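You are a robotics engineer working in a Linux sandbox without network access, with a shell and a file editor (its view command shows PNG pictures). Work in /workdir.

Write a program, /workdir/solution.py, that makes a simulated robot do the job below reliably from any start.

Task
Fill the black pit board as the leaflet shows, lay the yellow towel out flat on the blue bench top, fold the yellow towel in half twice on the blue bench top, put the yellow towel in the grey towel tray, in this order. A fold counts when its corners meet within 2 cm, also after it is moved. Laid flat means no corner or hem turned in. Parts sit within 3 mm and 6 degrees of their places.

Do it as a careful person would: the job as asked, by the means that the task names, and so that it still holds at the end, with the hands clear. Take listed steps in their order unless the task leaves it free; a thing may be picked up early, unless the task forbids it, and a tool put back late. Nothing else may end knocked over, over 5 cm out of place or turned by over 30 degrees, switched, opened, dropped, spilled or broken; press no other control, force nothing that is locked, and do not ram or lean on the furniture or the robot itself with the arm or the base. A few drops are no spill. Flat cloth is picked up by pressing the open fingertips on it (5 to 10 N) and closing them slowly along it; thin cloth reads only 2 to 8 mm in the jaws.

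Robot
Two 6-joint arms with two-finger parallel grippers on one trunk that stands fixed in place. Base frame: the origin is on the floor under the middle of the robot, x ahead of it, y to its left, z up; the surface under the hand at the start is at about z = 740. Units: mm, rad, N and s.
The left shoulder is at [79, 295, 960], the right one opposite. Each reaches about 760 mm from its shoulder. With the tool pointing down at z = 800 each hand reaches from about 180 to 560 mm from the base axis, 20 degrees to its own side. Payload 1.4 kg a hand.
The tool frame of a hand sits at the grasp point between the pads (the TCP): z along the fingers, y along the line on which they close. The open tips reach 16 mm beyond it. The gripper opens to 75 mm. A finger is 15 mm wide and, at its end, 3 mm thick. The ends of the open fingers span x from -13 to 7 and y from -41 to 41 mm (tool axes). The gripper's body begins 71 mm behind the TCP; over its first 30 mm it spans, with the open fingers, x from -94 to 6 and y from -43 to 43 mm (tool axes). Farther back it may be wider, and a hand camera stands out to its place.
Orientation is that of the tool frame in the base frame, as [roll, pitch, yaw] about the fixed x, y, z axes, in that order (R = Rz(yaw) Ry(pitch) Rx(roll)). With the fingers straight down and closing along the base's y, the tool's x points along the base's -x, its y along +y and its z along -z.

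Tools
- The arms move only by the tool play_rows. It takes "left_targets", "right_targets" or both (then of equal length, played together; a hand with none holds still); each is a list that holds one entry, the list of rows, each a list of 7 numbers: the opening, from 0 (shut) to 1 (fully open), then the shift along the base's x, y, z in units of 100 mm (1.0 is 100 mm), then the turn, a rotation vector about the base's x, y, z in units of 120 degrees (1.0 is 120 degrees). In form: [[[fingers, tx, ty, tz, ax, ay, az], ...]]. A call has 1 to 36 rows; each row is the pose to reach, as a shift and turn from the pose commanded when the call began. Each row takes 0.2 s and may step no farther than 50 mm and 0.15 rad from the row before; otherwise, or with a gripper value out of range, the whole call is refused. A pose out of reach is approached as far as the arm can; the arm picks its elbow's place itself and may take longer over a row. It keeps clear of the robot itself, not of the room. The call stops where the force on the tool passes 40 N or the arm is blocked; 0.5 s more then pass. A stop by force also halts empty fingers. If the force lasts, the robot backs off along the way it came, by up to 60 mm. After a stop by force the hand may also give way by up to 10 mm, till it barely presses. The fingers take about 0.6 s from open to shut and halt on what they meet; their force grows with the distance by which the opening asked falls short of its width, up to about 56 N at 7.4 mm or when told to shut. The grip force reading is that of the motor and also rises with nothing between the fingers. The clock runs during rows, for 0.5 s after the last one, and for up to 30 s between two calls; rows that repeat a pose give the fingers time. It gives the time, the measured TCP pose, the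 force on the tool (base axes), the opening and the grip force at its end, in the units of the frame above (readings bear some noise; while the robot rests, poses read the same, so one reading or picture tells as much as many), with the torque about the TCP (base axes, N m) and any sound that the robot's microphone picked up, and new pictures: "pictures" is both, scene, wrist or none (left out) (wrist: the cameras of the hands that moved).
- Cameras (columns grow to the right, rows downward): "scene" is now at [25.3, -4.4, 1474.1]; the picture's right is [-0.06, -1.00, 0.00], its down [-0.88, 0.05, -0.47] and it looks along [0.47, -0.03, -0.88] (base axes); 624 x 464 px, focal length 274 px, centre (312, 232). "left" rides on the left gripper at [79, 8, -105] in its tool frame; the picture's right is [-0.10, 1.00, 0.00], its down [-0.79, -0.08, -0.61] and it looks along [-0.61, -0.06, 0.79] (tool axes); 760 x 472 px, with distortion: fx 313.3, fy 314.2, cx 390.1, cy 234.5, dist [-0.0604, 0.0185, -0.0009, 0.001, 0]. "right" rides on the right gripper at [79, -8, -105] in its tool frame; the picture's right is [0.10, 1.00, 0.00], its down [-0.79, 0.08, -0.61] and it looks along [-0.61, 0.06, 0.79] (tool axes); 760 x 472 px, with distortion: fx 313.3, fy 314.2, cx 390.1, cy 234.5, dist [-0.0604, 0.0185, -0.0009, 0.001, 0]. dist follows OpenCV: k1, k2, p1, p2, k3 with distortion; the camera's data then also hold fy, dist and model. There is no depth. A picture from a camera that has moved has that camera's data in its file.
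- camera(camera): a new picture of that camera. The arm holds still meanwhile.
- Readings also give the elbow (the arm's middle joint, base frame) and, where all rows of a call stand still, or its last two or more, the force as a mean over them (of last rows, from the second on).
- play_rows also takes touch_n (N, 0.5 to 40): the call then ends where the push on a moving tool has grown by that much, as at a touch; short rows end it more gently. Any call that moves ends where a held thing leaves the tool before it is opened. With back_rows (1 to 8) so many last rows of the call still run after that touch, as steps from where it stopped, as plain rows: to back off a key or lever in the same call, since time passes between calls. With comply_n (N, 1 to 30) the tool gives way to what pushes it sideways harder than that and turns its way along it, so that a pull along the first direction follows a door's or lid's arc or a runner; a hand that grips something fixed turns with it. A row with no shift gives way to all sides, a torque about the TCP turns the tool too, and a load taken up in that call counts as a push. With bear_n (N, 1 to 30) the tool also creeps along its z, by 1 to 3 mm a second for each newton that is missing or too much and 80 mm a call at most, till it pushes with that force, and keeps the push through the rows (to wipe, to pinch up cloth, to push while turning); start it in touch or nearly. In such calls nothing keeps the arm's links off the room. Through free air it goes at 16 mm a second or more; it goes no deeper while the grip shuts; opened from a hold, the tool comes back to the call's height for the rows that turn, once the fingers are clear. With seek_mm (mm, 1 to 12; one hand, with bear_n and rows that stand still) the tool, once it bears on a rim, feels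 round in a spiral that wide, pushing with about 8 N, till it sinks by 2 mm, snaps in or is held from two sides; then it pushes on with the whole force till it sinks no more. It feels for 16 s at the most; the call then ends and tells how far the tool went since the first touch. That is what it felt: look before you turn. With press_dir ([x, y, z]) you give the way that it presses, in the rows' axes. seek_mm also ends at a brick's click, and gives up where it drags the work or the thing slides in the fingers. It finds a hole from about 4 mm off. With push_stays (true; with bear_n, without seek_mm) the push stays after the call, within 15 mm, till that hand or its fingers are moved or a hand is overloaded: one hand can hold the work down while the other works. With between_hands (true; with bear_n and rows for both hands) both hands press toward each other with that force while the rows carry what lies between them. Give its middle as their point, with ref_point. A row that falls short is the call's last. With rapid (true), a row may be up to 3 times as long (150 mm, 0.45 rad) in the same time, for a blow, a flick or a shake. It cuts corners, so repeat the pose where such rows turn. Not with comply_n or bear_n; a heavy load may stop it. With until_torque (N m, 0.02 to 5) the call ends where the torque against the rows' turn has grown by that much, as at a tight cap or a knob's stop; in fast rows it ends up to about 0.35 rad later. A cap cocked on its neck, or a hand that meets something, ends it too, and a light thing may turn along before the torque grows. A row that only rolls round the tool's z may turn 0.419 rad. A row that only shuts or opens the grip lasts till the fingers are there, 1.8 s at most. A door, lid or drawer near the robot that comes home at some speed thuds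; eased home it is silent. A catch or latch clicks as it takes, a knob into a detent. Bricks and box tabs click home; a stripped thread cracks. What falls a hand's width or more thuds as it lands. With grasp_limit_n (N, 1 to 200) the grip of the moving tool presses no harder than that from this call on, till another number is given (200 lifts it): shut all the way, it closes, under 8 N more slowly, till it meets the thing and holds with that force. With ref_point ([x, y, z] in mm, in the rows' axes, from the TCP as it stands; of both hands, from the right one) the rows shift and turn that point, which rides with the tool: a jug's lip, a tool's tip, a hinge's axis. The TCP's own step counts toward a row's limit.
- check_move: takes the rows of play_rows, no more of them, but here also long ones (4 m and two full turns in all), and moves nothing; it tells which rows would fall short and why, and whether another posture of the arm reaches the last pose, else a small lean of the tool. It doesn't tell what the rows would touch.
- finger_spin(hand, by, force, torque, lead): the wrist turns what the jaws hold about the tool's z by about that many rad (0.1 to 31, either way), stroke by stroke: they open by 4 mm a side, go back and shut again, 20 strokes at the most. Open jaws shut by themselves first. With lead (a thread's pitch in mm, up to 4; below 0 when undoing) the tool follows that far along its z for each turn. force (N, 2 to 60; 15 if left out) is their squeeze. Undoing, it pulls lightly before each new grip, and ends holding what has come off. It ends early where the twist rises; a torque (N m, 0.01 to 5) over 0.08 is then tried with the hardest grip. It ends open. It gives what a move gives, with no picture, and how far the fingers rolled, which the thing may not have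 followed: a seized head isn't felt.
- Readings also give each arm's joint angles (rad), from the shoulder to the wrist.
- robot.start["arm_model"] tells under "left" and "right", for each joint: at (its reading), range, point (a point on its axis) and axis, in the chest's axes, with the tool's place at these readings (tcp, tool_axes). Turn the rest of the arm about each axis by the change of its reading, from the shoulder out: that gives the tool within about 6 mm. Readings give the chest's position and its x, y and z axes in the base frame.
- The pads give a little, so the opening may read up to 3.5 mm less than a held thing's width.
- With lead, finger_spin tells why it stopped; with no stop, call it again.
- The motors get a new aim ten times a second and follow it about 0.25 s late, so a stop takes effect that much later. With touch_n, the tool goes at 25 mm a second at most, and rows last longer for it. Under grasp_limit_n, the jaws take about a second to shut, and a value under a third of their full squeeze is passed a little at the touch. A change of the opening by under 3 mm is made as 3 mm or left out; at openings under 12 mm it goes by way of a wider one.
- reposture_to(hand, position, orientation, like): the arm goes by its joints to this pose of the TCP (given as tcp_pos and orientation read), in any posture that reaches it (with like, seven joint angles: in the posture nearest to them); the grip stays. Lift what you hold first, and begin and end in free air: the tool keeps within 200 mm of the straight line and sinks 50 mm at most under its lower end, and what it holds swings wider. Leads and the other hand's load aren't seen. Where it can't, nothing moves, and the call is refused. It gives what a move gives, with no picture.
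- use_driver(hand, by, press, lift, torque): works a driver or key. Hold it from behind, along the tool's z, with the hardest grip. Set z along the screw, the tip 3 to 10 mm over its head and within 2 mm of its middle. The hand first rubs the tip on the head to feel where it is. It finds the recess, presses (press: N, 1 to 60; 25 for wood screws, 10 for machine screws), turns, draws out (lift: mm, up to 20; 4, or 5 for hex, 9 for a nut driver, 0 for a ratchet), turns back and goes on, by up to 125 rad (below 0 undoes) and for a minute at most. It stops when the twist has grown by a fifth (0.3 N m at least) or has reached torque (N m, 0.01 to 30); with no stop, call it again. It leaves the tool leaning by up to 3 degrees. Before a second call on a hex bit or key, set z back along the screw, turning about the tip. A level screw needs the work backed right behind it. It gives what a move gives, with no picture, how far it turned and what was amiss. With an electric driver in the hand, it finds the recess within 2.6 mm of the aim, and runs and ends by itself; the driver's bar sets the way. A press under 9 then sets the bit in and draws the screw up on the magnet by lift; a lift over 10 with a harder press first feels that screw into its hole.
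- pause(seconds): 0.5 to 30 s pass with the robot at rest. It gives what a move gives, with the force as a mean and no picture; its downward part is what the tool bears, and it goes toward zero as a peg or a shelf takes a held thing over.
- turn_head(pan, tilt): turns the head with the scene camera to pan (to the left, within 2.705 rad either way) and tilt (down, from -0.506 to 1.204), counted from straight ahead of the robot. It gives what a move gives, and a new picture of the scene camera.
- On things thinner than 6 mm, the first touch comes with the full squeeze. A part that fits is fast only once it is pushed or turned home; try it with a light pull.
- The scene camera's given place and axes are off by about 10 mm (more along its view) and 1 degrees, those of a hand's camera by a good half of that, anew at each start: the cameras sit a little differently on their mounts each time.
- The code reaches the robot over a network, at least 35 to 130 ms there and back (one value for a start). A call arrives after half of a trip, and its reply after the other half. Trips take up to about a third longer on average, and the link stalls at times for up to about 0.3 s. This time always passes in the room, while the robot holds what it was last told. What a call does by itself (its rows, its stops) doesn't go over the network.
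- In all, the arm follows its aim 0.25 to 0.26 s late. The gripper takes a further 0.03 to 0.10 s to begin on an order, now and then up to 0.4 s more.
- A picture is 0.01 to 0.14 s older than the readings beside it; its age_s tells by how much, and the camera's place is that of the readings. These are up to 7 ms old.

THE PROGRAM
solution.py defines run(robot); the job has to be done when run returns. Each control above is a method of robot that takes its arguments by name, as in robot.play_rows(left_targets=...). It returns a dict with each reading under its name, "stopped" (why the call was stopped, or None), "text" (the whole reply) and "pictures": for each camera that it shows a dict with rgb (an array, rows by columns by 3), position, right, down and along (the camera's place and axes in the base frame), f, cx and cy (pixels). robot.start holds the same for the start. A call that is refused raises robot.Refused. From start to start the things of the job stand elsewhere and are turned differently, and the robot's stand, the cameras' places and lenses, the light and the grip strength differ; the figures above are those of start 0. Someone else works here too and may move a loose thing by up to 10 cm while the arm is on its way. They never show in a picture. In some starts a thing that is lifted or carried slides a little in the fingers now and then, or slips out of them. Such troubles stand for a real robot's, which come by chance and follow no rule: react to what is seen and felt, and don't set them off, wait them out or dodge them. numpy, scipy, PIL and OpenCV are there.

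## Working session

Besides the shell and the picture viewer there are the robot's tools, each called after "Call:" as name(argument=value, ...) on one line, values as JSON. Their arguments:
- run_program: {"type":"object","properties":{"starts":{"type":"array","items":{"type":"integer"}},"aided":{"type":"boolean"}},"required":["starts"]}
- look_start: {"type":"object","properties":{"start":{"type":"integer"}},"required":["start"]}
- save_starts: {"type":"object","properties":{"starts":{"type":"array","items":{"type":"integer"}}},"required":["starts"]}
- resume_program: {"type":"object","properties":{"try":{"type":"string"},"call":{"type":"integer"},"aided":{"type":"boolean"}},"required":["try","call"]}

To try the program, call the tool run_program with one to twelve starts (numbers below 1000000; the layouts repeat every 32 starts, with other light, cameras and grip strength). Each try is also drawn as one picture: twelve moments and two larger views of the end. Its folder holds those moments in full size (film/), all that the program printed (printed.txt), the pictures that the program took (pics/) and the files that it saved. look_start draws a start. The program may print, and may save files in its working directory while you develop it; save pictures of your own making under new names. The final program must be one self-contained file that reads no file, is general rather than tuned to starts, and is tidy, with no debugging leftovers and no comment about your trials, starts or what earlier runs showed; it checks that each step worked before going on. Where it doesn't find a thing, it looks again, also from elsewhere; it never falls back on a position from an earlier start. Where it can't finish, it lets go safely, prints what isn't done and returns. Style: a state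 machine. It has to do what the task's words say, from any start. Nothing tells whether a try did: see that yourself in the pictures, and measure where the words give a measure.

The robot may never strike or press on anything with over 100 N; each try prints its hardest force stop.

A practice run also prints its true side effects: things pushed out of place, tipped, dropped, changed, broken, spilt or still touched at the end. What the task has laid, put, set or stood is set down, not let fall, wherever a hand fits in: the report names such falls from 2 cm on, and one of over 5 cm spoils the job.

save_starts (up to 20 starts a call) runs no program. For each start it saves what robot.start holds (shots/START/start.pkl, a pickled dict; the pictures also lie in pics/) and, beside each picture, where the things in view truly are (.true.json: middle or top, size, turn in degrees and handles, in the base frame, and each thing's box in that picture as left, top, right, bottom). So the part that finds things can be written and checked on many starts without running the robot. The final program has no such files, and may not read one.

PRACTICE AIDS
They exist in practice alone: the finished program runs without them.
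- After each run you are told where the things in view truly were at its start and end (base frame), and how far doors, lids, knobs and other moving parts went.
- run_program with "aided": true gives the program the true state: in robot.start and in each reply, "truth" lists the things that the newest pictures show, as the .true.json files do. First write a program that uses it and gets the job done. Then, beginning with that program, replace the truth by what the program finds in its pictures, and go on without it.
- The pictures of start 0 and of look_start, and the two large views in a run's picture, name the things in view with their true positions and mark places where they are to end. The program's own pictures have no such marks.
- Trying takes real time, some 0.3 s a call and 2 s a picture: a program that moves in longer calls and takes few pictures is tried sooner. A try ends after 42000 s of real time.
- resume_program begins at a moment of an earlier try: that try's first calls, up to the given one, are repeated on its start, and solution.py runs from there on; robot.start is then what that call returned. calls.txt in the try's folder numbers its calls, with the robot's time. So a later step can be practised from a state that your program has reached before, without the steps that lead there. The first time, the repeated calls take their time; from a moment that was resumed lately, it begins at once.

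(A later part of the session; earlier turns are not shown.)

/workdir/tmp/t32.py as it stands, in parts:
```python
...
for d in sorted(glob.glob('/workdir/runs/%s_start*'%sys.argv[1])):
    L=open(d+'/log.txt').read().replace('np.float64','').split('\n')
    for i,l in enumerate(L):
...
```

```bash
cd /workdir; sed 's/np.float64//g; s/array//g' runs/040_start442/log.txt | awk '/locate \(.socket/{f=1} f{print} /seat \(.socket/{exit}' | cut -c1-150 | sed 's/^ *[0-9]* *[0-9.]* //' | head -70; sed 's/np.float64//g; s/array//g' runs/040_start421/log.txt | head -60 | grep -v sight_seat | cut -c1-170
```

```text
#154 locate ('socket', (([ 221., -120.,  765.]), (1.0)), [220.0, -116.0, 761.0])
#162 pick l w31.3 hold [17.8 -0.  43.1] tilt -29.4
#164 sight_seat (True, 'l w31.3 hold [18.8  0.5 40.6] tilt -29.3', ([  4.6, -47.2,  72.3]))
#166 sight_seat (True, 'l w31.3 hold [18.7  0.4 40.7] tilt -29.1', ([ -0.7, -36.7,  49.8]))
#168 sight_seat (True, 'l w31.3 hold [18.5  0.4 40.9] tilt -29.0', ([ -1. , -39.6,  37.5]))
#170 sight_seat (True, 'l w31.3 hold [18.6  0.4 40.8] tilt -29.1', ([ -0.4, -37.9,  37.2]))
#172 lower ((14.8), ([0.1, 0.7, 6.4]))
#175 sight_seat (True, 'l w31.3 hold [20.3  0.5 39.7] tilt -31.9', ([  0. , -37.3,  71.7]))
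#177 sight_seat (True, 'l w31.3 hold [20.3  0.4 39.7] tilt -32.1', ([ -0.5, -38.4,  50.1]))
#179 sight_seat (True, 'l w31.3 hold [20.3  0.2 39.8] tilt -32.0', ([ -0.2, -39.4,  38.7]))
#181 sight_seat (True, 'l w31.3 hold [20.2  0.2 39.9] tilt -31.9', ([  0.2, -39.9,  36.1]))
#183 sight_seat (True, 'l w31.3 hold [20.4  0.3 39.7] tilt -32.2', ([  1.4, -36.9,  38. ]))
#185 sight_seat (True, 'l w31.3 hold [20.3  0.3 39.8] tilt -32.1', ([  0.9, -38.6,  34.3]))
#187 lower ((15.0), ([-0.8,  0.9,  3. ]))
#194 lower ((14.3), ([-2. ,  0.3,  5.4]))
#197 sight_seat (True, 'l w31.3 hold [22.5  0.4 38.1] tilt -35.7', ([  0.7, -39.8,  71.8]))
#199 sight_seat (True, 'l w31.3 hold [22.4  0.2 38.3] tilt -35.5', ([ -0.5, -38. ,  50.8]))
#201 sight_seat (True, 'l w31.3 hold [22.4  0.3 38.3] tilt -35.7', ([ -1.5, -39.3,  37.4]))
#203 sight_seat (True, 'l w31.3 hold [22.4  0.2 38.3] tilt -35.7', ([ -0.7, -38.2,  37.1]))
#205 lower ((15.4), ([-1.9,  0.7,  3.9]))
#212 lower ((14.6), ([-3.7,  1.3,  4.8]))
#215 sight_seat (True, 'l w31.3 hold [24.5  0.4 36.6] tilt -39.1', ([  2.7, -39.5,  70.6]))
#217 sight_seat (True, 'l w31.3 hold [24.6  0.3 36.5] tilt -39.3', ([ -1.6, -38. ,  49.2]))
#219 sight_seat (True, 'l w31.3 hold [24.2  0.2 37.1] tilt -39.0', ([  0.6, -39. ,  37.1]))
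#221 sight_seat (True, 'l w31.3 hold [24.2  0.1 37.1] tilt -39.0', ([  0.6, -38.9,  37.1]))
#223 sight_seat (True, 'l w31.3 hold [23.9  0.1 37.4] tilt -38.8', ([ -0.5, -38.2,  37.2]))
#225 lower ((15.2), ([-1.4,  1.9,  4.2]))
#231 lower ((14.0), ([-3.7,  0.5,  8. ]))
#234 sight_seat (True, 'l w31.3 hold [26.6  0.4 34.8] tilt -43.3', ([ -1.8, -49.4,  63.7]))
#236 sight_seat (True, 'l w31.3 hold [27.1  0.4 34.2] tilt -43.8', ([  0.1, -38.8,  48.9]))
#238 sight_seat (True, 'l w31.3 hold [26.9  0.2 34.4] tilt -43.6', ([ -0.2, -39.1,  38.9]))
#240 sight_seat (True, 'l w31.3 hold [26.7  0.2 34.7] tilt -43.4', ([ -0.2, -39.1,  36.4]))
#242 sight_seat (True, 'l w31.3 hold [26.7  0.3 34.7] tilt -43.4', ([  0.9, -37.4,  36.5]))
#244 sight_seat (True, 'l w31.3 hold [26.7  0.3 34.7] tilt -43.4', ([ -0.2, -38.7,  36.2]))
#246 lower ((15.2), ([-1. ,  1. ,  2.2]))
#253 lower ((12.7), ([0.4, 0.4, 3.4]))
#254 seat TROUBLE the socket did not go home
#254 seat_part TROUBLE the socket did not go home
#254 PRINT Setback: the socket did not go home. 
#259 lower ((6.5), ([-0.4,  3.3,  7.8]))
#262 put_aside 
#265 recover 
#267 locate ('socket', (([296.,   1., 764.]), (1.0)), [296.0, 4.0, 761.0])
#274 pick l w31.6 hold [ 5.2 -0.  45.1] tilt -10.1
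#276 sight_seat (True, 'l w31.6 hold [ 4.5 -0.1 43.8] tilt -9.6', ([  2.6, -33.4,  73.9]))
#278 sight_seat (True, 'l w31.6 hold [ 4.3 -0.2 44. ] tilt -9.4', ([  0.9, -37.5,  46. ]))
#280 sight_seat (True, 'l w31.6 hold [ 4.3 -0.2 44. ] tilt -9.4', ([  0.6, -38.7,  38.8]))
#282 lower ((0.8), ([ 2.4, -3.3,  0.4]))
#285 seat ('socket', (([ 1.3, -0.3, 21. ]), 0, [475.0, 31.0, 763.0], -107.0), (0.98), [('red', (0.97)), ('red', (1.0)), ('blu', None), ('bl
  32   6.2 #7 get_ready 
 156  46.6 #31 calib right [5.8, 4.0, 1.1, 1.7, 2.6, 3.1] [4.  0.5 0.2] [624.1 262.7 740. ] []
 221  68.3 #44 calib left [1.1, 0.5, 0.5, 0.9, 0.5, 0.6] [7.  0.7 0.3] [624.1 262.7 740. ] []
 241  75.5 #47 locate ('red wheel nut', (([444., 412., 749.]), (1.0)), [444.0, 410.0, 750.0])
 267  84.7 #54 pick TROUBLE the red wheel nut is not in the jaws
 267  84.7 #54 seat_part TROUBLE the red wheel nut is not in the jaws
 267  84.7 #54 PRINT Setback: the red wheel nut is not in the jaws. 
 285  89.8 #57 recover 
 303  96.3 #59 locate ('red wheel nut', (([468., 399., 750.]), (1.0)), [468.0, 396.0, 750.0])
 331 105.7 #66 pick l w35.4 hold [ 7.4  0.  24.1] tilt -30.2
 388 118.1 #77 lower ((-1.2), ([-2.3,  0. ,  1.3]))
 397 120.5 #80 seat ('red wheel nut', (([ 0.3, -0.7, 10. ]), 0, [623.0, 263.0, 763.0], 102.0), (0.99), [('red', (1.0))])
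 404 122.9 #82 locate ('red wheel nut', (([436., -19., 751.]), (1.0)), [435.0, -18.0, 750.0])
 429 131.7 #89 pick l w35.2 hold [ 9.1  0.  22. ] tilt -40.4
 478 142.7 #103 lower ((19.2), ([-3. , -1.3,  5.6]))
 517 150.6 #113 lower ((-0.3), ([0.1, 0.4, 0.3]))
 528 152.8 #116 seat ('red wheel nut', (([-0.2, -0.4, 10. ]), 0, [623.0, 263.0, 763.0], 102.0), (0.96), [('red', (1.0)), ('red', (0.89))])
 537 155.7 #118 locate ('blue wheel nut', (([423., 280., 750.]), (1.0)), [423.0, 280.0, 750.0])
 566 165.4 #125 pick l w35.0 hold [ 3.6  0.  24.1] tilt -20.2
 576 167.8 #126   stop: stopped in row 8 (left hand): the held thing left the tool; the commanded pose is now the measured one
 576 167.8 #126 seat TROUBLE the arm was stopped on its way
 576 167.8 #126 seat_part TROUBLE the arm was stopped on its way
 576 167.8 #126 PRINT Setback: the arm was stopped on its way. 
 592 172.5 #129 recover 
 609 179.6 #131 locate ('blue wheel nut', (([681.,  77., 749.]), (1.0)), [680.0, 80.0, 750.0])
 624 183.6 #135 locate ('blue wheel nut', (([624.,  81., 750.]), (1.0)), [623.0, 82.0, 750.0])
 639 190.6 #142 pick l w35.4 hold [ 9.7  0.  20.5] tilt -41.0
 667 199.8 #149 lower ((1.7), ([-1.5,  0.1,  7.1]))
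 675 203.7 #152 put_aside 
 682 206.8 #154 locate ('blue wheel nut', (([341.,  -1., 752.]), (1.0)), [342.0, 2.0, 750.0])
 682 206.8 #154 bring_nearer 
 700 215.8 #162 pick l w35.0 hold [ 2.6 -0.  24.6] tilt -19.8
 731 225.2 #171 lower ((-1.4), ([-2.4, -0.1,  3.7]))
 739 227.8 #174 seat ('blue wheel nut', (([ 0. , -0.6, 10. ]), 0, [623.0, 263.0, 763.0], 102.0), (0.83), [('red', None), ('red', None), ('blu', (0.74))])
 744 230.5 #176 locate ('blue wheel nut', (([480., 300., 758.]), (-0.4)), [480.0, 300.0, 760.0])
 771 239.9 #183 pick l w44.9 hold [-0.6  0.   6.8] tilt -157.1
 861 260.8 #198 hand_over r w35.5 hold [ 1.7  0.  23.6] tilt -10.0
 900 269.5 #204 lower ((1.5), ([-0.6, -0.5,  6.6]))
 912 273.1 #207 put_aside 
 912 273.1 #207 set_upright 
 929 278.9 #210 locate ('blue wheel nut', (([338.,  -7., 752.]), (1.0)), [338.0, -5.0, 750.0])
 952 286.7 #218 pick l w35.4 hold [ 5.9 -0.  23.7] tilt -29.9
```

```bash
cd /workdir; sed -n '40,60p' dev/lib.py; sed -n '/^def slide/,$p' src/30_vision.py; sed -n '/^def board_solids/,/^def tray_solids/p;/^def kit/,$p' src/40_models.py
```

```text
        while True:
            try: L.append(pickle.load(f))
            except EOFError: return L
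def track(run,h,lo,hi):
    """integrated command vs reading"""
    L=load(run);s=int(run.split('start')[1])%32;C=None
    for n,(c,k,r,st) in enumerate(L,1):
        if h+'_tcp_pos' not in r: continue
        rd=read_pose(r,h)
        if C is None: C=read_pose(pickle.load(open(f'/workdir/shots/{s}/start.pkl','rb')),h)
        rows=k.get(h+'_targets',[[]])[0];step=np.zeros(3)
        if rows: w=np.array(rows[-1]);step=w[1:4]*100;C=pose(C[:3,3]+step,rotm(w[4:]*rad(120))@C[:3,:3])
        if r.get('stopped'): C=rd
        if lo<=n<=hi: print(n,c[:4],len(rows),'t%.1f'%r['time'],'step',step.round(1),'read',rd[:3,3].round(1),'lag',(rd[:3,3]-C[:3,3]).round(1),'F',r[h+'_ft_force'],'w',r[h+'_gripper_width'],'STOP' if r.get('stopped') else '')
def slide(view, solids, guesses, reach, behind=None, blur=1.0):
    """Slide the outline of each guessed pose over the picture; (score, pose) pairs, the best first."""
    r = int(reach / 2) + 1
    padded = np.pad(slopes(view, blur), ((r, r), (r, r), (0, 0)))
    grid = np.mgrid[-r : r + 1, -r : r + 1]
    fade = 1 - 0.15 * (grid**2).sum(0) / r**2
    results = []
    for T in guesses:
        outline = Outline(view, solids, T, 3.0, behind)
        if len(outline.uv) < 12:
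            continue
        score = np.zeros((2 * r + 1, 2 * r + 1), np.float32)
        wanted = -(outline.normal[:, :, None] * unit(outline.contrast)[:, None]).reshape(-1, 6).astype(np.float32)
        picks = np.unique(np.linspace(0, len(wanted) - 1, 220).astype(int))
        for (u, v), w in zip((outline.uv[picks] / 2).round().astype(int), wanted[picks]):
            score += padded[v : v + 2 * r + 1, u : u + 2 * r + 1] @ w
        v, u = np.unravel_index((score * fade).argmax(), score.shape)
        middle = apply(T, outline.points.mean(0))
        before, after = unit(middle - view.eye), view.rays(view.project(middle) + 2.0 * np.array([u - r, v - r]))
        swing = pose(view.eye) @ pose(R=rotm(np.cross(before, after))) @ pose(-view.eye)
        results.append((score[v, u] * fade[v, u] / (len(picks) + 10), swing @ T))
    return sorted(results, key=lambda result: -result[0])


class Fit:
    """The pose of a thing that best explains its outlines in some views.

    The prior is a pose and the spread, in its own axes, of three shifts (mm) and turns (degrees).
    """

    def __init__(self, views, solids, T, spread, prior=None, reaches=(8, 5, 3, 2, 2), behind=None):
        prior = T if prior is None else prior
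        stiffness = np.diag(1 / (np.array(spread) * [1, 1, 1, rad(1), rad(1), rad(1)]) ** 2)
        self.T, self.share, self.count, self.cov, self.edges = T, 0.0, 0, inv(stiffness), []
        for reach in reaches:
            self.edges = []
            for view in views:
                outline = Outline(view, solids, self.T, behind=behind)
                found, clarity = outline.search(view, reach)
                self.edges.append((view, outline, outline.uv + found[:, None] * outline.normal, clarity))
            clarity = np.concatenate([edge[3] for edge in self.edges])
            if (clarity > 0).sum() < 8:
                self.share = 0.0
                return
            for _ in range(3):
                miss = self.misses(self.T)
                steps = np.diag([0.01, 0.01, 0.01, 1e-4, 1e-4, 1e-4])
                J = np.array([(self.misses(nudged(self.T, d)) - miss) / d.sum() for d in steps]).T
                weight = clarity / (1 + (miss / (0.3 * reach)) ** 2) ** 2
                information = (J.T * weight) @ J + stiffness
                pull = J.T @ (weight * miss) - stiffness @ offset(self.T, prior)
                self.T = nudged(self.T, -np.linalg.solve(information, pull))
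            agree = (abs(self.misses(self.T)) < 1.2) & (clarity > 0)
            self.share, self.count, self.cov = agree.mean(), int(agree.sum()), inv(information)

    def misses(self, T):
        misses = [(v.project(apply(T, o.points)) - uv) * o.normal / o.vagueness[:, None] for v, o, uv, _ in self.edges]
        return np.vstack(misses).sum(1)


def board_solids():
    rims = ((0.75, 2), (0, 4), (0, 12), (1.5, PLATE))
    plate = [[i * (118 - b), j * (74 - b), z] for b, z in rims for i in (-1, 1) for j in (-1, 1)]
    solids = [Solid(plate, BLACK), turned([(17.8, PLATE), (17.8, 28), (15.3, WIDE_PEG_TOP)], IVORY, (0, -38))]
    for x, colour in ((-84, RED), (84, BLUE)):
        for y in (-40, 40):
            solids.append(turned([(27, PLATE), (27, PLATE + 0.2)], colour, (x, y)))
            solids.append(turned([(12, PLATE), (12, 36), (9.5, PEG_TOP)], IVORY, (x, y)))
    tubes = ((-38, ORANGE), (0, GREEN), (38, GREY))
    return solids + [turned([(12, PLATE), (12, TUBE_TOP)], colour, (x, 42)) for x, colour in tubes]


def nut_solids(colour):
    """A flange and a hexagon whose flats face the nut's x."""
    corners = rings([(20.9, 5), (20.9, 17.3)], 6, turn=rad(30))
    return [turned([(23, 0), (23, 5)], colour), Solid(np.vstack([corners, rings([(17.5, 20)], 36)]), colour)]


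def socket_solids():
    return [
        turned([(21.4, -0.2), (21.4, -0.1)], (85, 83, 80), sides=6),
        turned([(24.9, -0.1), (24.9, 0)], STEEL),
        turned([(25, 0), (25, 27)], MIRRORED, traced=False),
        turned([(24.9, 27), (24.9, 27.3)], STEEL),
        turned([(16, 27.3), (16, 42)], STEEL),
        block((-6.3, 6.3), (-6.3, 6.3), (42, 42.2), (20, 20, 20)),
    ]


def marker_solids():
    barrel = turned([(6.4, 0), (7.4, 1.5), (7.4, 88.3)], ORANGE, sides=24)
    return [barrel, turned([(7.9, 88.3), (7.9, 124), (6.4, 126)], WHITE, sides=24)]


def valve_tool_solids():
    handle = turned([(5.2, 0), (6.7, 2), (6.7, 59), (4.7, 62)], GREEN, sides=24)
    return [handle, turned([(1.8, 62), (1.8, 90)], STEEL, sides=12)]


def tester_solids():
    head = turned([(6.5, 107.7), (8.6, 114), (8.6, 121), (5, 126.5), (2, 128)], BLACK, sides=24)
    barrel = Solid(rings([(4.9, 0.5), (4.9, 107.7)], 24), CHROME, shiny=True)
    clip = Solid(block((-2, 2), (4, 8.5), (63, 101)).points, CHROME, shiny=True)
    nipple = moved(turned([(4, 7), (4, 15)], BRASS, sides=12), pose([0, 0, 117], rx(rad(90))))
    return [barrel, clip, nipple, head]


def tray_solids():
def kit():
    """The loose parts in the order of the leaflet."""
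    nuts = [
        Ring(f"{name} wheel nut", nut_solids(colour), 60, 36, 5, 112, [(x, -40), (x, 40)], PEG_TOP)
        for name, colour, x in (("red", RED, -84), ("blue", BLUE, 84))
        for _ in range(2)
    ]
    return nuts + [
        Ring("socket", socket_solids(), 90, 32, 27.3, 90, [(0, -38)], WIDE_PEG_TOP),
        Pen("valve tool", valve_tool_solids(), 13, (14, 51), 0),
        Pen("paint marker", marker_solids(), 15, (28, 72), -38),
        Pen("pressure tester", tester_solids(), 12, (28, 68), 38),
    ]
```

```bash
cd /workdir; sed -n '1,/^def slopes/p' src/30_vision.py; grep -n "BENCH_BLUE" src/*.py | cut -c1-150
```

```text
# ---------------------------------------------------------------- pictures and outline fitting


def tone(rgb):
    """Brightness and two colour ratios on a log scale, so that contrasts outlast the light."""
    log = np.log(np.asarray(rgb, np.float32) + 10)
    return np.stack([0.6 * log.mean(-1), log[..., 0] - log[..., 1], log[..., 2] - log[..., 1]], -1)


class Solid:
    """A convex piece of a thing. With no colour it only hides what lies behind it; a shiny one has vague rims."""

    def __init__(self, points, colour=None, traced=True, shiny=False):
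        points = np.array(points, float)
        hull = ConvexHull(points)
        self.points = points[hull.vertices]
        self.planes = np.unique(hull.equations.round(5), axis=0)
        self.low, self.high = self.points.min(0), self.points.max(0)
        self.centre = (self.low + self.high) / 2
        self.radius = norm(self.points - self.centre, axis=1).max()
        self.tone = np.full(3, np.nan) if colour is None else tone(colour)
        self.traced, self.shiny = traced and colour is not None, shiny

    def depth(self, origin, rays):
        """How far each unit ray runs till it meets the piece."""
        depth = np.full(len(rays), np.inf)
        middle = self.centre - origin
        near = np.flatnonzero(middle @ middle - (rays @ middle) ** 2 < self.radius**2)
        if len(near):
            slope = rays[near] @ self.planes[:, :3].T
            reach = -(self.planes[:, :3] @ origin + self.planes[:, 3]) / np.where(slope == 0, 1e-12, slope)
            enter = np.where(slope < 0, reach, -np.inf).max(1)
            leave = np.where(slope >= 0, reach, np.inf).min(1)
            depth[near] = np.where((enter < leave) & (leave > 0), enter, np.inf)
        return depth


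def rings(profile, sides, at=(0, 0), turn=0.0):
    a = turn + np.arange(sides) * 2 * math.pi / sides
    return np.vstack([np.c_[at[0] + r * np.cos(a), at[1] + r * np.sin(a), np.full(sides, z)] for r, z in profile])


def turned(profile, colour, at=(0, 0), sides=36, traced=True):
    """An upright round piece from (radius, height) pairs."""
    return Solid(rings(profile, sides, at), colour, traced)


def block(xs, ys, zs, colour=None, traced=True):
    return Solid(list(itertools.product(xs, ys, zs)), colour, traced)


def moved(solid, T):
    result = copy.copy(solid)
    result.points, result.centre = apply(T, solid.points), apply(T, solid.centre)
    result.low, result.high = result.points.min(0), result.points.max(0)
    result.planes = solid.planes @ inv(T)
    return result


def first_hit(things, origin, rays):
    """Distance to, identity of and tone of what each ray meets among (solids, pose) pairs."""
    depth = np.full(len(rays), np.inf)
    which = np.zeros(len(rays), np.int64)
    tones = np.full((len(rays), 3), np.nan)
    for solids, T in things:
        start, along = (origin - T[:3, 3]) @ T[:3, :3], rays @ T[:3, :3]
        for solid in solids:
            d = solid.depth(start, along)
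            nearer = d < depth
            depth[nearer], which[nearer], tones[nearer] = d[nearer], id(solid), solid.tone
    return depth, which, tones


class View:
    """A picture, the pose of its camera, and the known things that it shows."""

    def __init__(self, picture, T, things=()):
        self.rgb = picture["rgb"].astype(np.float32)
        self.tones = tone(cv2.GaussianBlur(self.rgb, (0, 0), 0.7))
        self.size = np.array(self.rgb.shape[1::-1])
        self.focal = np.array([picture["f"], picture.get("fy", picture["f"])])
        self.centre = np.array([picture["cx"], picture["cy"]]) - 0.5
        self.dist = np.array(picture.get("dist", np.zeros(5)), float)
        self.T = T
        self.things = list(things)

    @property
    def eye(self):
        return self.T[:3, 3]

    def among(self, things):
        """The same view with more known things in it."""
        view = copy.copy(self)
        view.things = self.things + list(things)
        return view

    def pixels(self, local):
        """Pixels of points given in the camera's axes."""
        xy = local[..., :2] / np.maximum(local[..., 2:], 1e-3)
        x, y = xy[..., 0], xy[..., 1]
        r2 = np.minimum(x * x + y * y, 3.0)
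        k1, k2, p1, p2, k3 = self.dist
        bend = 1 + r2 * (k1 + r2 * (k2 + r2 * k3))
        u = x * bend + 2 * p1 * x * y + p2 * (r2 + 2 * x * x)
        v = y * bend + 2 * p2 * x * y + p1 * (r2 + 2 * y * y)
        return np.stack([u, v], -1) * self.focal + self.centre

    def project(self, points):
        return self.pixels((np.asarray(points, float) - self.eye) @ self.T[:3, :3])

    def rays(self, uv):
        flat = ((np.asarray(uv, float) - self.centre) / self.focal).reshape(-1, 1, 2)
        xy = cv2.undistortPoints(flat, np.eye(3), self.dist).reshape(-1, 2)
        return (unit(np.c_[xy, np.ones(len(xy))]) @ self.T[:3, :3].T).reshape(np.shape(uv)[:-1] + (3,))

    def on_plane(self, uv, z):
        rays = self.rays(uv)
        return self.eye + rays * (z - self.eye[2]) / np.minimum(rays[..., 2:], -1e-3)

    def shows(self, uv, rim=3):
        return ((uv > rim) & (uv < self.size - 1 - rim)).all(-1)

    def sample(self, image, uv):
        return cv2.remap(image, uv.astype(np.float32), None, cv2.INTER_LINEAR, borderMode=cv2.BORDER_REPLICATE)


class Outline:
    """Points on the visible rims of a thing, with their normals and the contrast expected there."""

    def __init__(self, view, solids, T, spacing=3.5, behind=None, clear=2.0):
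        to_camera = inv(view.T) @ T
        points, outward, owner = [np.zeros((0, 3))], [np.zeros((0, 2))], [np.zeros(0, np.int64)]
        for solid in solids:
            local = apply(to_camera, solid.points)
            if not solid.traced or local[:, 2].min() < 8:
                continue
            flat = local[:, :2] / local[:, 2:] * view.focal[0]
            ring = cv2.convexHull(flat.astype(np.float32), returnPoints=False).ravel()
            ring = np.r_[ring, ring[0]]
            steps = np.diff(flat[ring], axis=0)
            run = np.r_[0, np.cumsum(norm(steps, axis=1))]
            s = np.arange(spacing / 2, run[-1], max(spacing, run[-1] / 300))
            k = np.searchsorted(run, s, "right") - 1
            share = ((s - run[k]) / (run[k + 1] - run[k]))[:, None]
            points.append(solid.points[ring[k]] * (1 - share) + solid.points[ring[k + 1]] * share)
            outward.append(unit(steps[k])[:, ::-1] * [1, -1])
            owner.append(np.full(len(s), id(solid)))
        points, outward, owner = np.vstack(points), np.vstack(outward), np.concatenate(owner)
        local = apply(to_camera, points)
        shown = view.shows(view.pixels(local), 5)
        points, outward, owner, local = points[shown], outward[shown], owner[shown], local[shown]
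        aside = np.c_[outward, np.zeros(len(local))] * local[:, 2:] / view.focal[0]
        rays = unit(np.vstack([local - aside, local + aside, local + clear * aside])) @ view.T[:3, :3].T
        depth, which, tones = first_hit(view.things + [(solids, T)], view.eye, rays)
        if behind is not None:
            tones[np.isinf(depth)] = tone(behind)
        inner, outer, beyond = tones.reshape(3, -1, 3)
        good = (which[: len(owner)] == owner) & (norm(inner - outer, axis=1) > 0.1) & ~np.isnan(beyond[:, 0])
        good &= depth.reshape(3, -1)[1] > norm(local, axis=1) - 6
        self.points, self.owner, self.contrast = points[good], owner[good], (inner - outer)[good]
        self.uv = view.pixels(local[good])
        along = view.pixels((local + aside[:, [1, 0, 2]] * [1, -1, 0])[good]) - self.uv
        self.normal = unit(along)[:, ::-1] * [-1, 1]
        self.shiny = np.isin(self.owner, [id(solid) for solid in solids if solid.shiny])
        self.contrast[self.shiny & (abs(self.contrast[:, 0]) < 0.35), 0] = 0
        self.vagueness = np.where(self.shiny, np.maximum(1.5, 1.1 * view.focal[0] / local[good, 2]), 1.0)

    def search(self, view, reach):
        """For each point, how far along its normal the expected contrast lies, and how clear it is."""
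        if not len(self.uv):
            return np.zeros(0), np.zeros(0)
        s = np.arange(-reach - 3, reach + 3.01, 0.5)
        line = self.uv[:, None] + s[:, None] * self.normal[:, None]
        size = norm(self.contrast, axis=1) + 1e-6
        profile = np.einsum("nsc,nc->ns", view.sample(view.tones, line), self.contrast / size[:, None])
        drop = (profile[:, :-6] - profile[:, 6:]) / (np.minimum(size, 0.7) / self.vagueness).clip(0.1)[:, None]
        peak = (drop[:, 3:-3] >= drop[:, 2:-4]) & (drop[:, 3:-3] > drop[:, 4:-2])
        strength = np.tanh(2.5 * drop[:, 3:-3]) * peak
        best = (strength * np.exp(-0.5 * (s[6:-6] / reach) ** 2)).argmax(1)
        found, clarity = s[6:-6][best], strength[np.arange(len(best)), best]
        fine = np.arange(-3, 3.01, 0.5)
        for _ in range(2):
            rgb = view.sample(view.rgb, self.uv[:, None] + (found[:, None] + fine)[..., None] * self.normal[:, None])
            slope = np.einsum("nsc,nc->ns", -np.diff(rgb, axis=1), unit(rgb[:, 2] - rgb[:, -3]))
            weight = np.maximum(slope, 0) ** 2 * np.exp(-0.5 * ((fine[1:] - 0.25) / 2) ** 2) + 1e-9
            found = found + ~self.shiny * (weight @ (fine[1:] - 0.25)) / weight.sum(1)
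        return found, np.where(clarity > 0.3, clarity, 0)


def slopes(view, blur):
src/40_models.py:3:BENCH_BLUE, BLACK, IVORY = (100, 120, 146), (42, 42, 42), (195, 190, 178)
src/40_models.py:100:BENCH_TOP = [block((-350, 350), (-650, 650), (-0.5, 0), BENCH_BLUE)]
src/45_finding.py:23:        return tone(BENCH_BLUE)
src/45_finding.py:53:    difference = np.nan_to_num(tones - tone(BENCH_BLUE)).astype(np.float32) * TONE_WEIGHTS
src/45_finding.py:93:    for _, foot in slide(view, solids, feet, reach, BENCH_BLUE)[:count] or [(0, feet[0])]:
src/45_finding.py:97:        fits.append(Fit([view], solids, start, spread, reaches=(6, 4, 3, 2), behind=BENCH_BLUE))
src/45_finding.py:227:        fit = resting_fit(view, self.leaflet, slide(view, solids, guesses, 50, BENCH_BLUE)[0][1])
src/60_moving.py:157:            guesses = [T for _, T in slide(view, solids, tries, reach, BENCH_BLUE)[:1]]
src/60_moving.py:158:        fits = [Fit([view], solids, T, spread, thing.T, (10, 6, 4, 3, 2), BENCH_BLUE) for T in guesses]
src/70_parts.py:267:            fits.append(Fit([view], solids, T, [3, 0.5, 3, 1, 5, 1], pad, (14, 8, 5, 3, 2), BENCH_BLUE))
src/70_parts.py:316:            guess = slide(view, part.solids, [part.T], 30, BENCH_BLUE)[:1] or [(0, part.T)]
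src/70_parts.py:317:            fit = Fit([view], part.solids, guess[0][1], [4, 4, 4, 1.5, 1.5, 1.5], part.T, behind=BENCH_BLUE)
src/70_parts.py:439:        fit = Fit([view], crisp, part.T, [1, 1, 1, 2, 2, 20], reaches=(4, 3, 2), behind=BENCH_BLUE)
```

```bash
cd /workdir; cat dev/mock.py
```

```text
"""mock.py START [events]: runs solution.py on a kinematic stand-in (no cloth, no physics) in tmp/mock_startN"""
import sys,os,runpy,types
START_=int(sys.argv[1]);EV=sys.argv[2:]
exec(open('/workdir/dev/fake.py').read())
class Refused(Exception): pass
class Mock:
    Refused=Refused
    def __init__(s,n):
        s.M=world(n%32);s.S=s.M.scene;s.start=s.M.rig.robot.start;s.t=0;s.arms={h:Arm(h,s.start) for h in SIDE};s.hold={};s.n=0
        s.S.heap.solids[0].tone=tone(YELLOW);s.head=s.start['pictures']['scene'];s.picks=0
        s.S.tray.solids=[block((-113,113),(-108,108),(0,25),TRAY_GREY)]
    def reply(s,stopped=None,pictures={}):
        r=dict(stopped=stopped,text='',time=s.t,pictures=pictures)
        for h,a in s.arms.items():
            r.update({h+'_tcp_pos':a.read[:3,3].tolist(),h+'_orientation':Rotation.from_matrix(a.read[:3,:3]).as_euler('xyz').tolist(),h+'_gripper_width':a.width,h+'_ft_force':[0,0,0]})
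        return r
    def turn_head(s,pan,tilt):
        R=rz(pan)@ry(tilt);s.head=dict(s.head,position=[25,0,1474],right=-R[:,1],down=-R[:,2],along=R[:,0]);return s.camera('scene')
    def camera(s,camera):
        pic=dict(s.head if camera=='scene' else s.start['pictures'][camera]);T=given(pic) if camera=='scene' else s.arms[camera].T@CAMERA_MOUNT[camera]
        v=View(pic,T);y,x=np.mgrid[0:v.size[1],0:v.size[0]];th=s.S.things()[1:]+[(BENCH_TOP,s.S.bench.T),([block((-70,160),(-430,430),(800,870),BLACK)],pose())]
        for a in s.arms.values(): th+=gripper(a.T,a.width,FINGERS)
        d,w,t=first_hit(th,v.eye,v.rays(np.dstack([x,y])).reshape(-1,3));t[np.isnan(t[:,0])]=tone(BLACK);t[np.isinf(d)]=tone((170,165,160))
        g=t[:,0]/.6-(t[:,1]+t[:,2])/3;rgb=(np.exp(np.c_[g+t[:,1],g,g+t[:,2]])-10).reshape(x.shape+(3,))
        pic['rgb']=cv2.GaussianBlur(rgb,(0,0),.7).clip(0,255).astype(np.uint8);s.n+=1;cv2.imwrite('%03d_%s.png'%(s.n,camera),pic['rgb'][...,::-1]);return s.reply(pictures={camera:pic})
    def play_rows(s,pictures='none',**k):
        stopped=None
        for h,a in s.arms.items():
            rows=np.array(k.get(h+'_targets',[[]])[0])
            if not len(rows): continue
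            st=np.diff(np.vstack([np.r_[rows[0,0],np.zeros(6)],rows]),axis=0)
            if len(rows)>36 or norm(st[:,1:4],axis=1).max()>.5 or max(norm(rotvec(rotm(q[4:]*rad(120))@rotm(p[4:]*rad(120)).T)) for p,q in zip(np.vstack([np.zeros(7),rows]),rows))>.15: raise Refused('step too long')
            w=rows[-1];a.read=pose(a.read[:3,3]+100*w[1:4],rotm(w[4:]*rad(120))@a.read[:3,:3]);s.t+=.2*len(rows)/len([q for q in k if 'targets' in q])
            if 'bear_n' in k: a.read=a.reading_at(shifted(a.T,UP*max(-40,BENCH+3-apply(a.T,[0,0,16])[2])))
            want=w[0]*75
            if h in s.hold:
                p,H=s.hold[h];p.T=a.T@H
                drop='drop%d'%s.picks in EV and norm(w[1:4])>.6
                if drop: EV.remove('drop%d'%s.picks);stopped='the held thing left the tool';a.width=0
                if want>p.width or drop:
                    del s.hold[h]
                    if not any(q is p for q,_ in s.hold.values()) and (drop or min(norm(apply(s.S.board.T,q)-p.T[:3,3]) for q in p.seats)>4): p.T=p.at(p.middle(),p.spot()[1])
                else: continue
            elif want<10:
                for p in s.S.parts:
                    l=apply(inv(p.T)@a.T,PAD)
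                    if norm(l[:2])<12 and 0<l[2]<max(q.high[2] for q in p.solids) and a.width>p.width: s.hold[h]=p,inv(a.T)@p.T;want=p.width-1;s.picks+=1
            a.width=want
            for e in list(EV):
                if e.startswith('move'):
                    p=(s.S.parts+[s.S.board])[int(e[4:])]
                    if norm(a.T[:3,3]-p.middle())<130: p.T=shifted(p.T,[-50,70,0]);EV.remove(e)
        s.t+=.7;return s.reply(stopped)
d=f'/workdir/tmp/mock_start{START_}';os.system(f'rm -rf {d};mkdir -p {d}');m=Mock(START_);os.chdir(d)
runpy.run_path('/workdir/solution.py')['run'](m)
print('sim time',round(m.t),'pictures',m.n,[round(min(norm(apply(m.S.board.T,q)-p.T[:3,3]) for q in p.seats),1) for p in m.S.parts])
```

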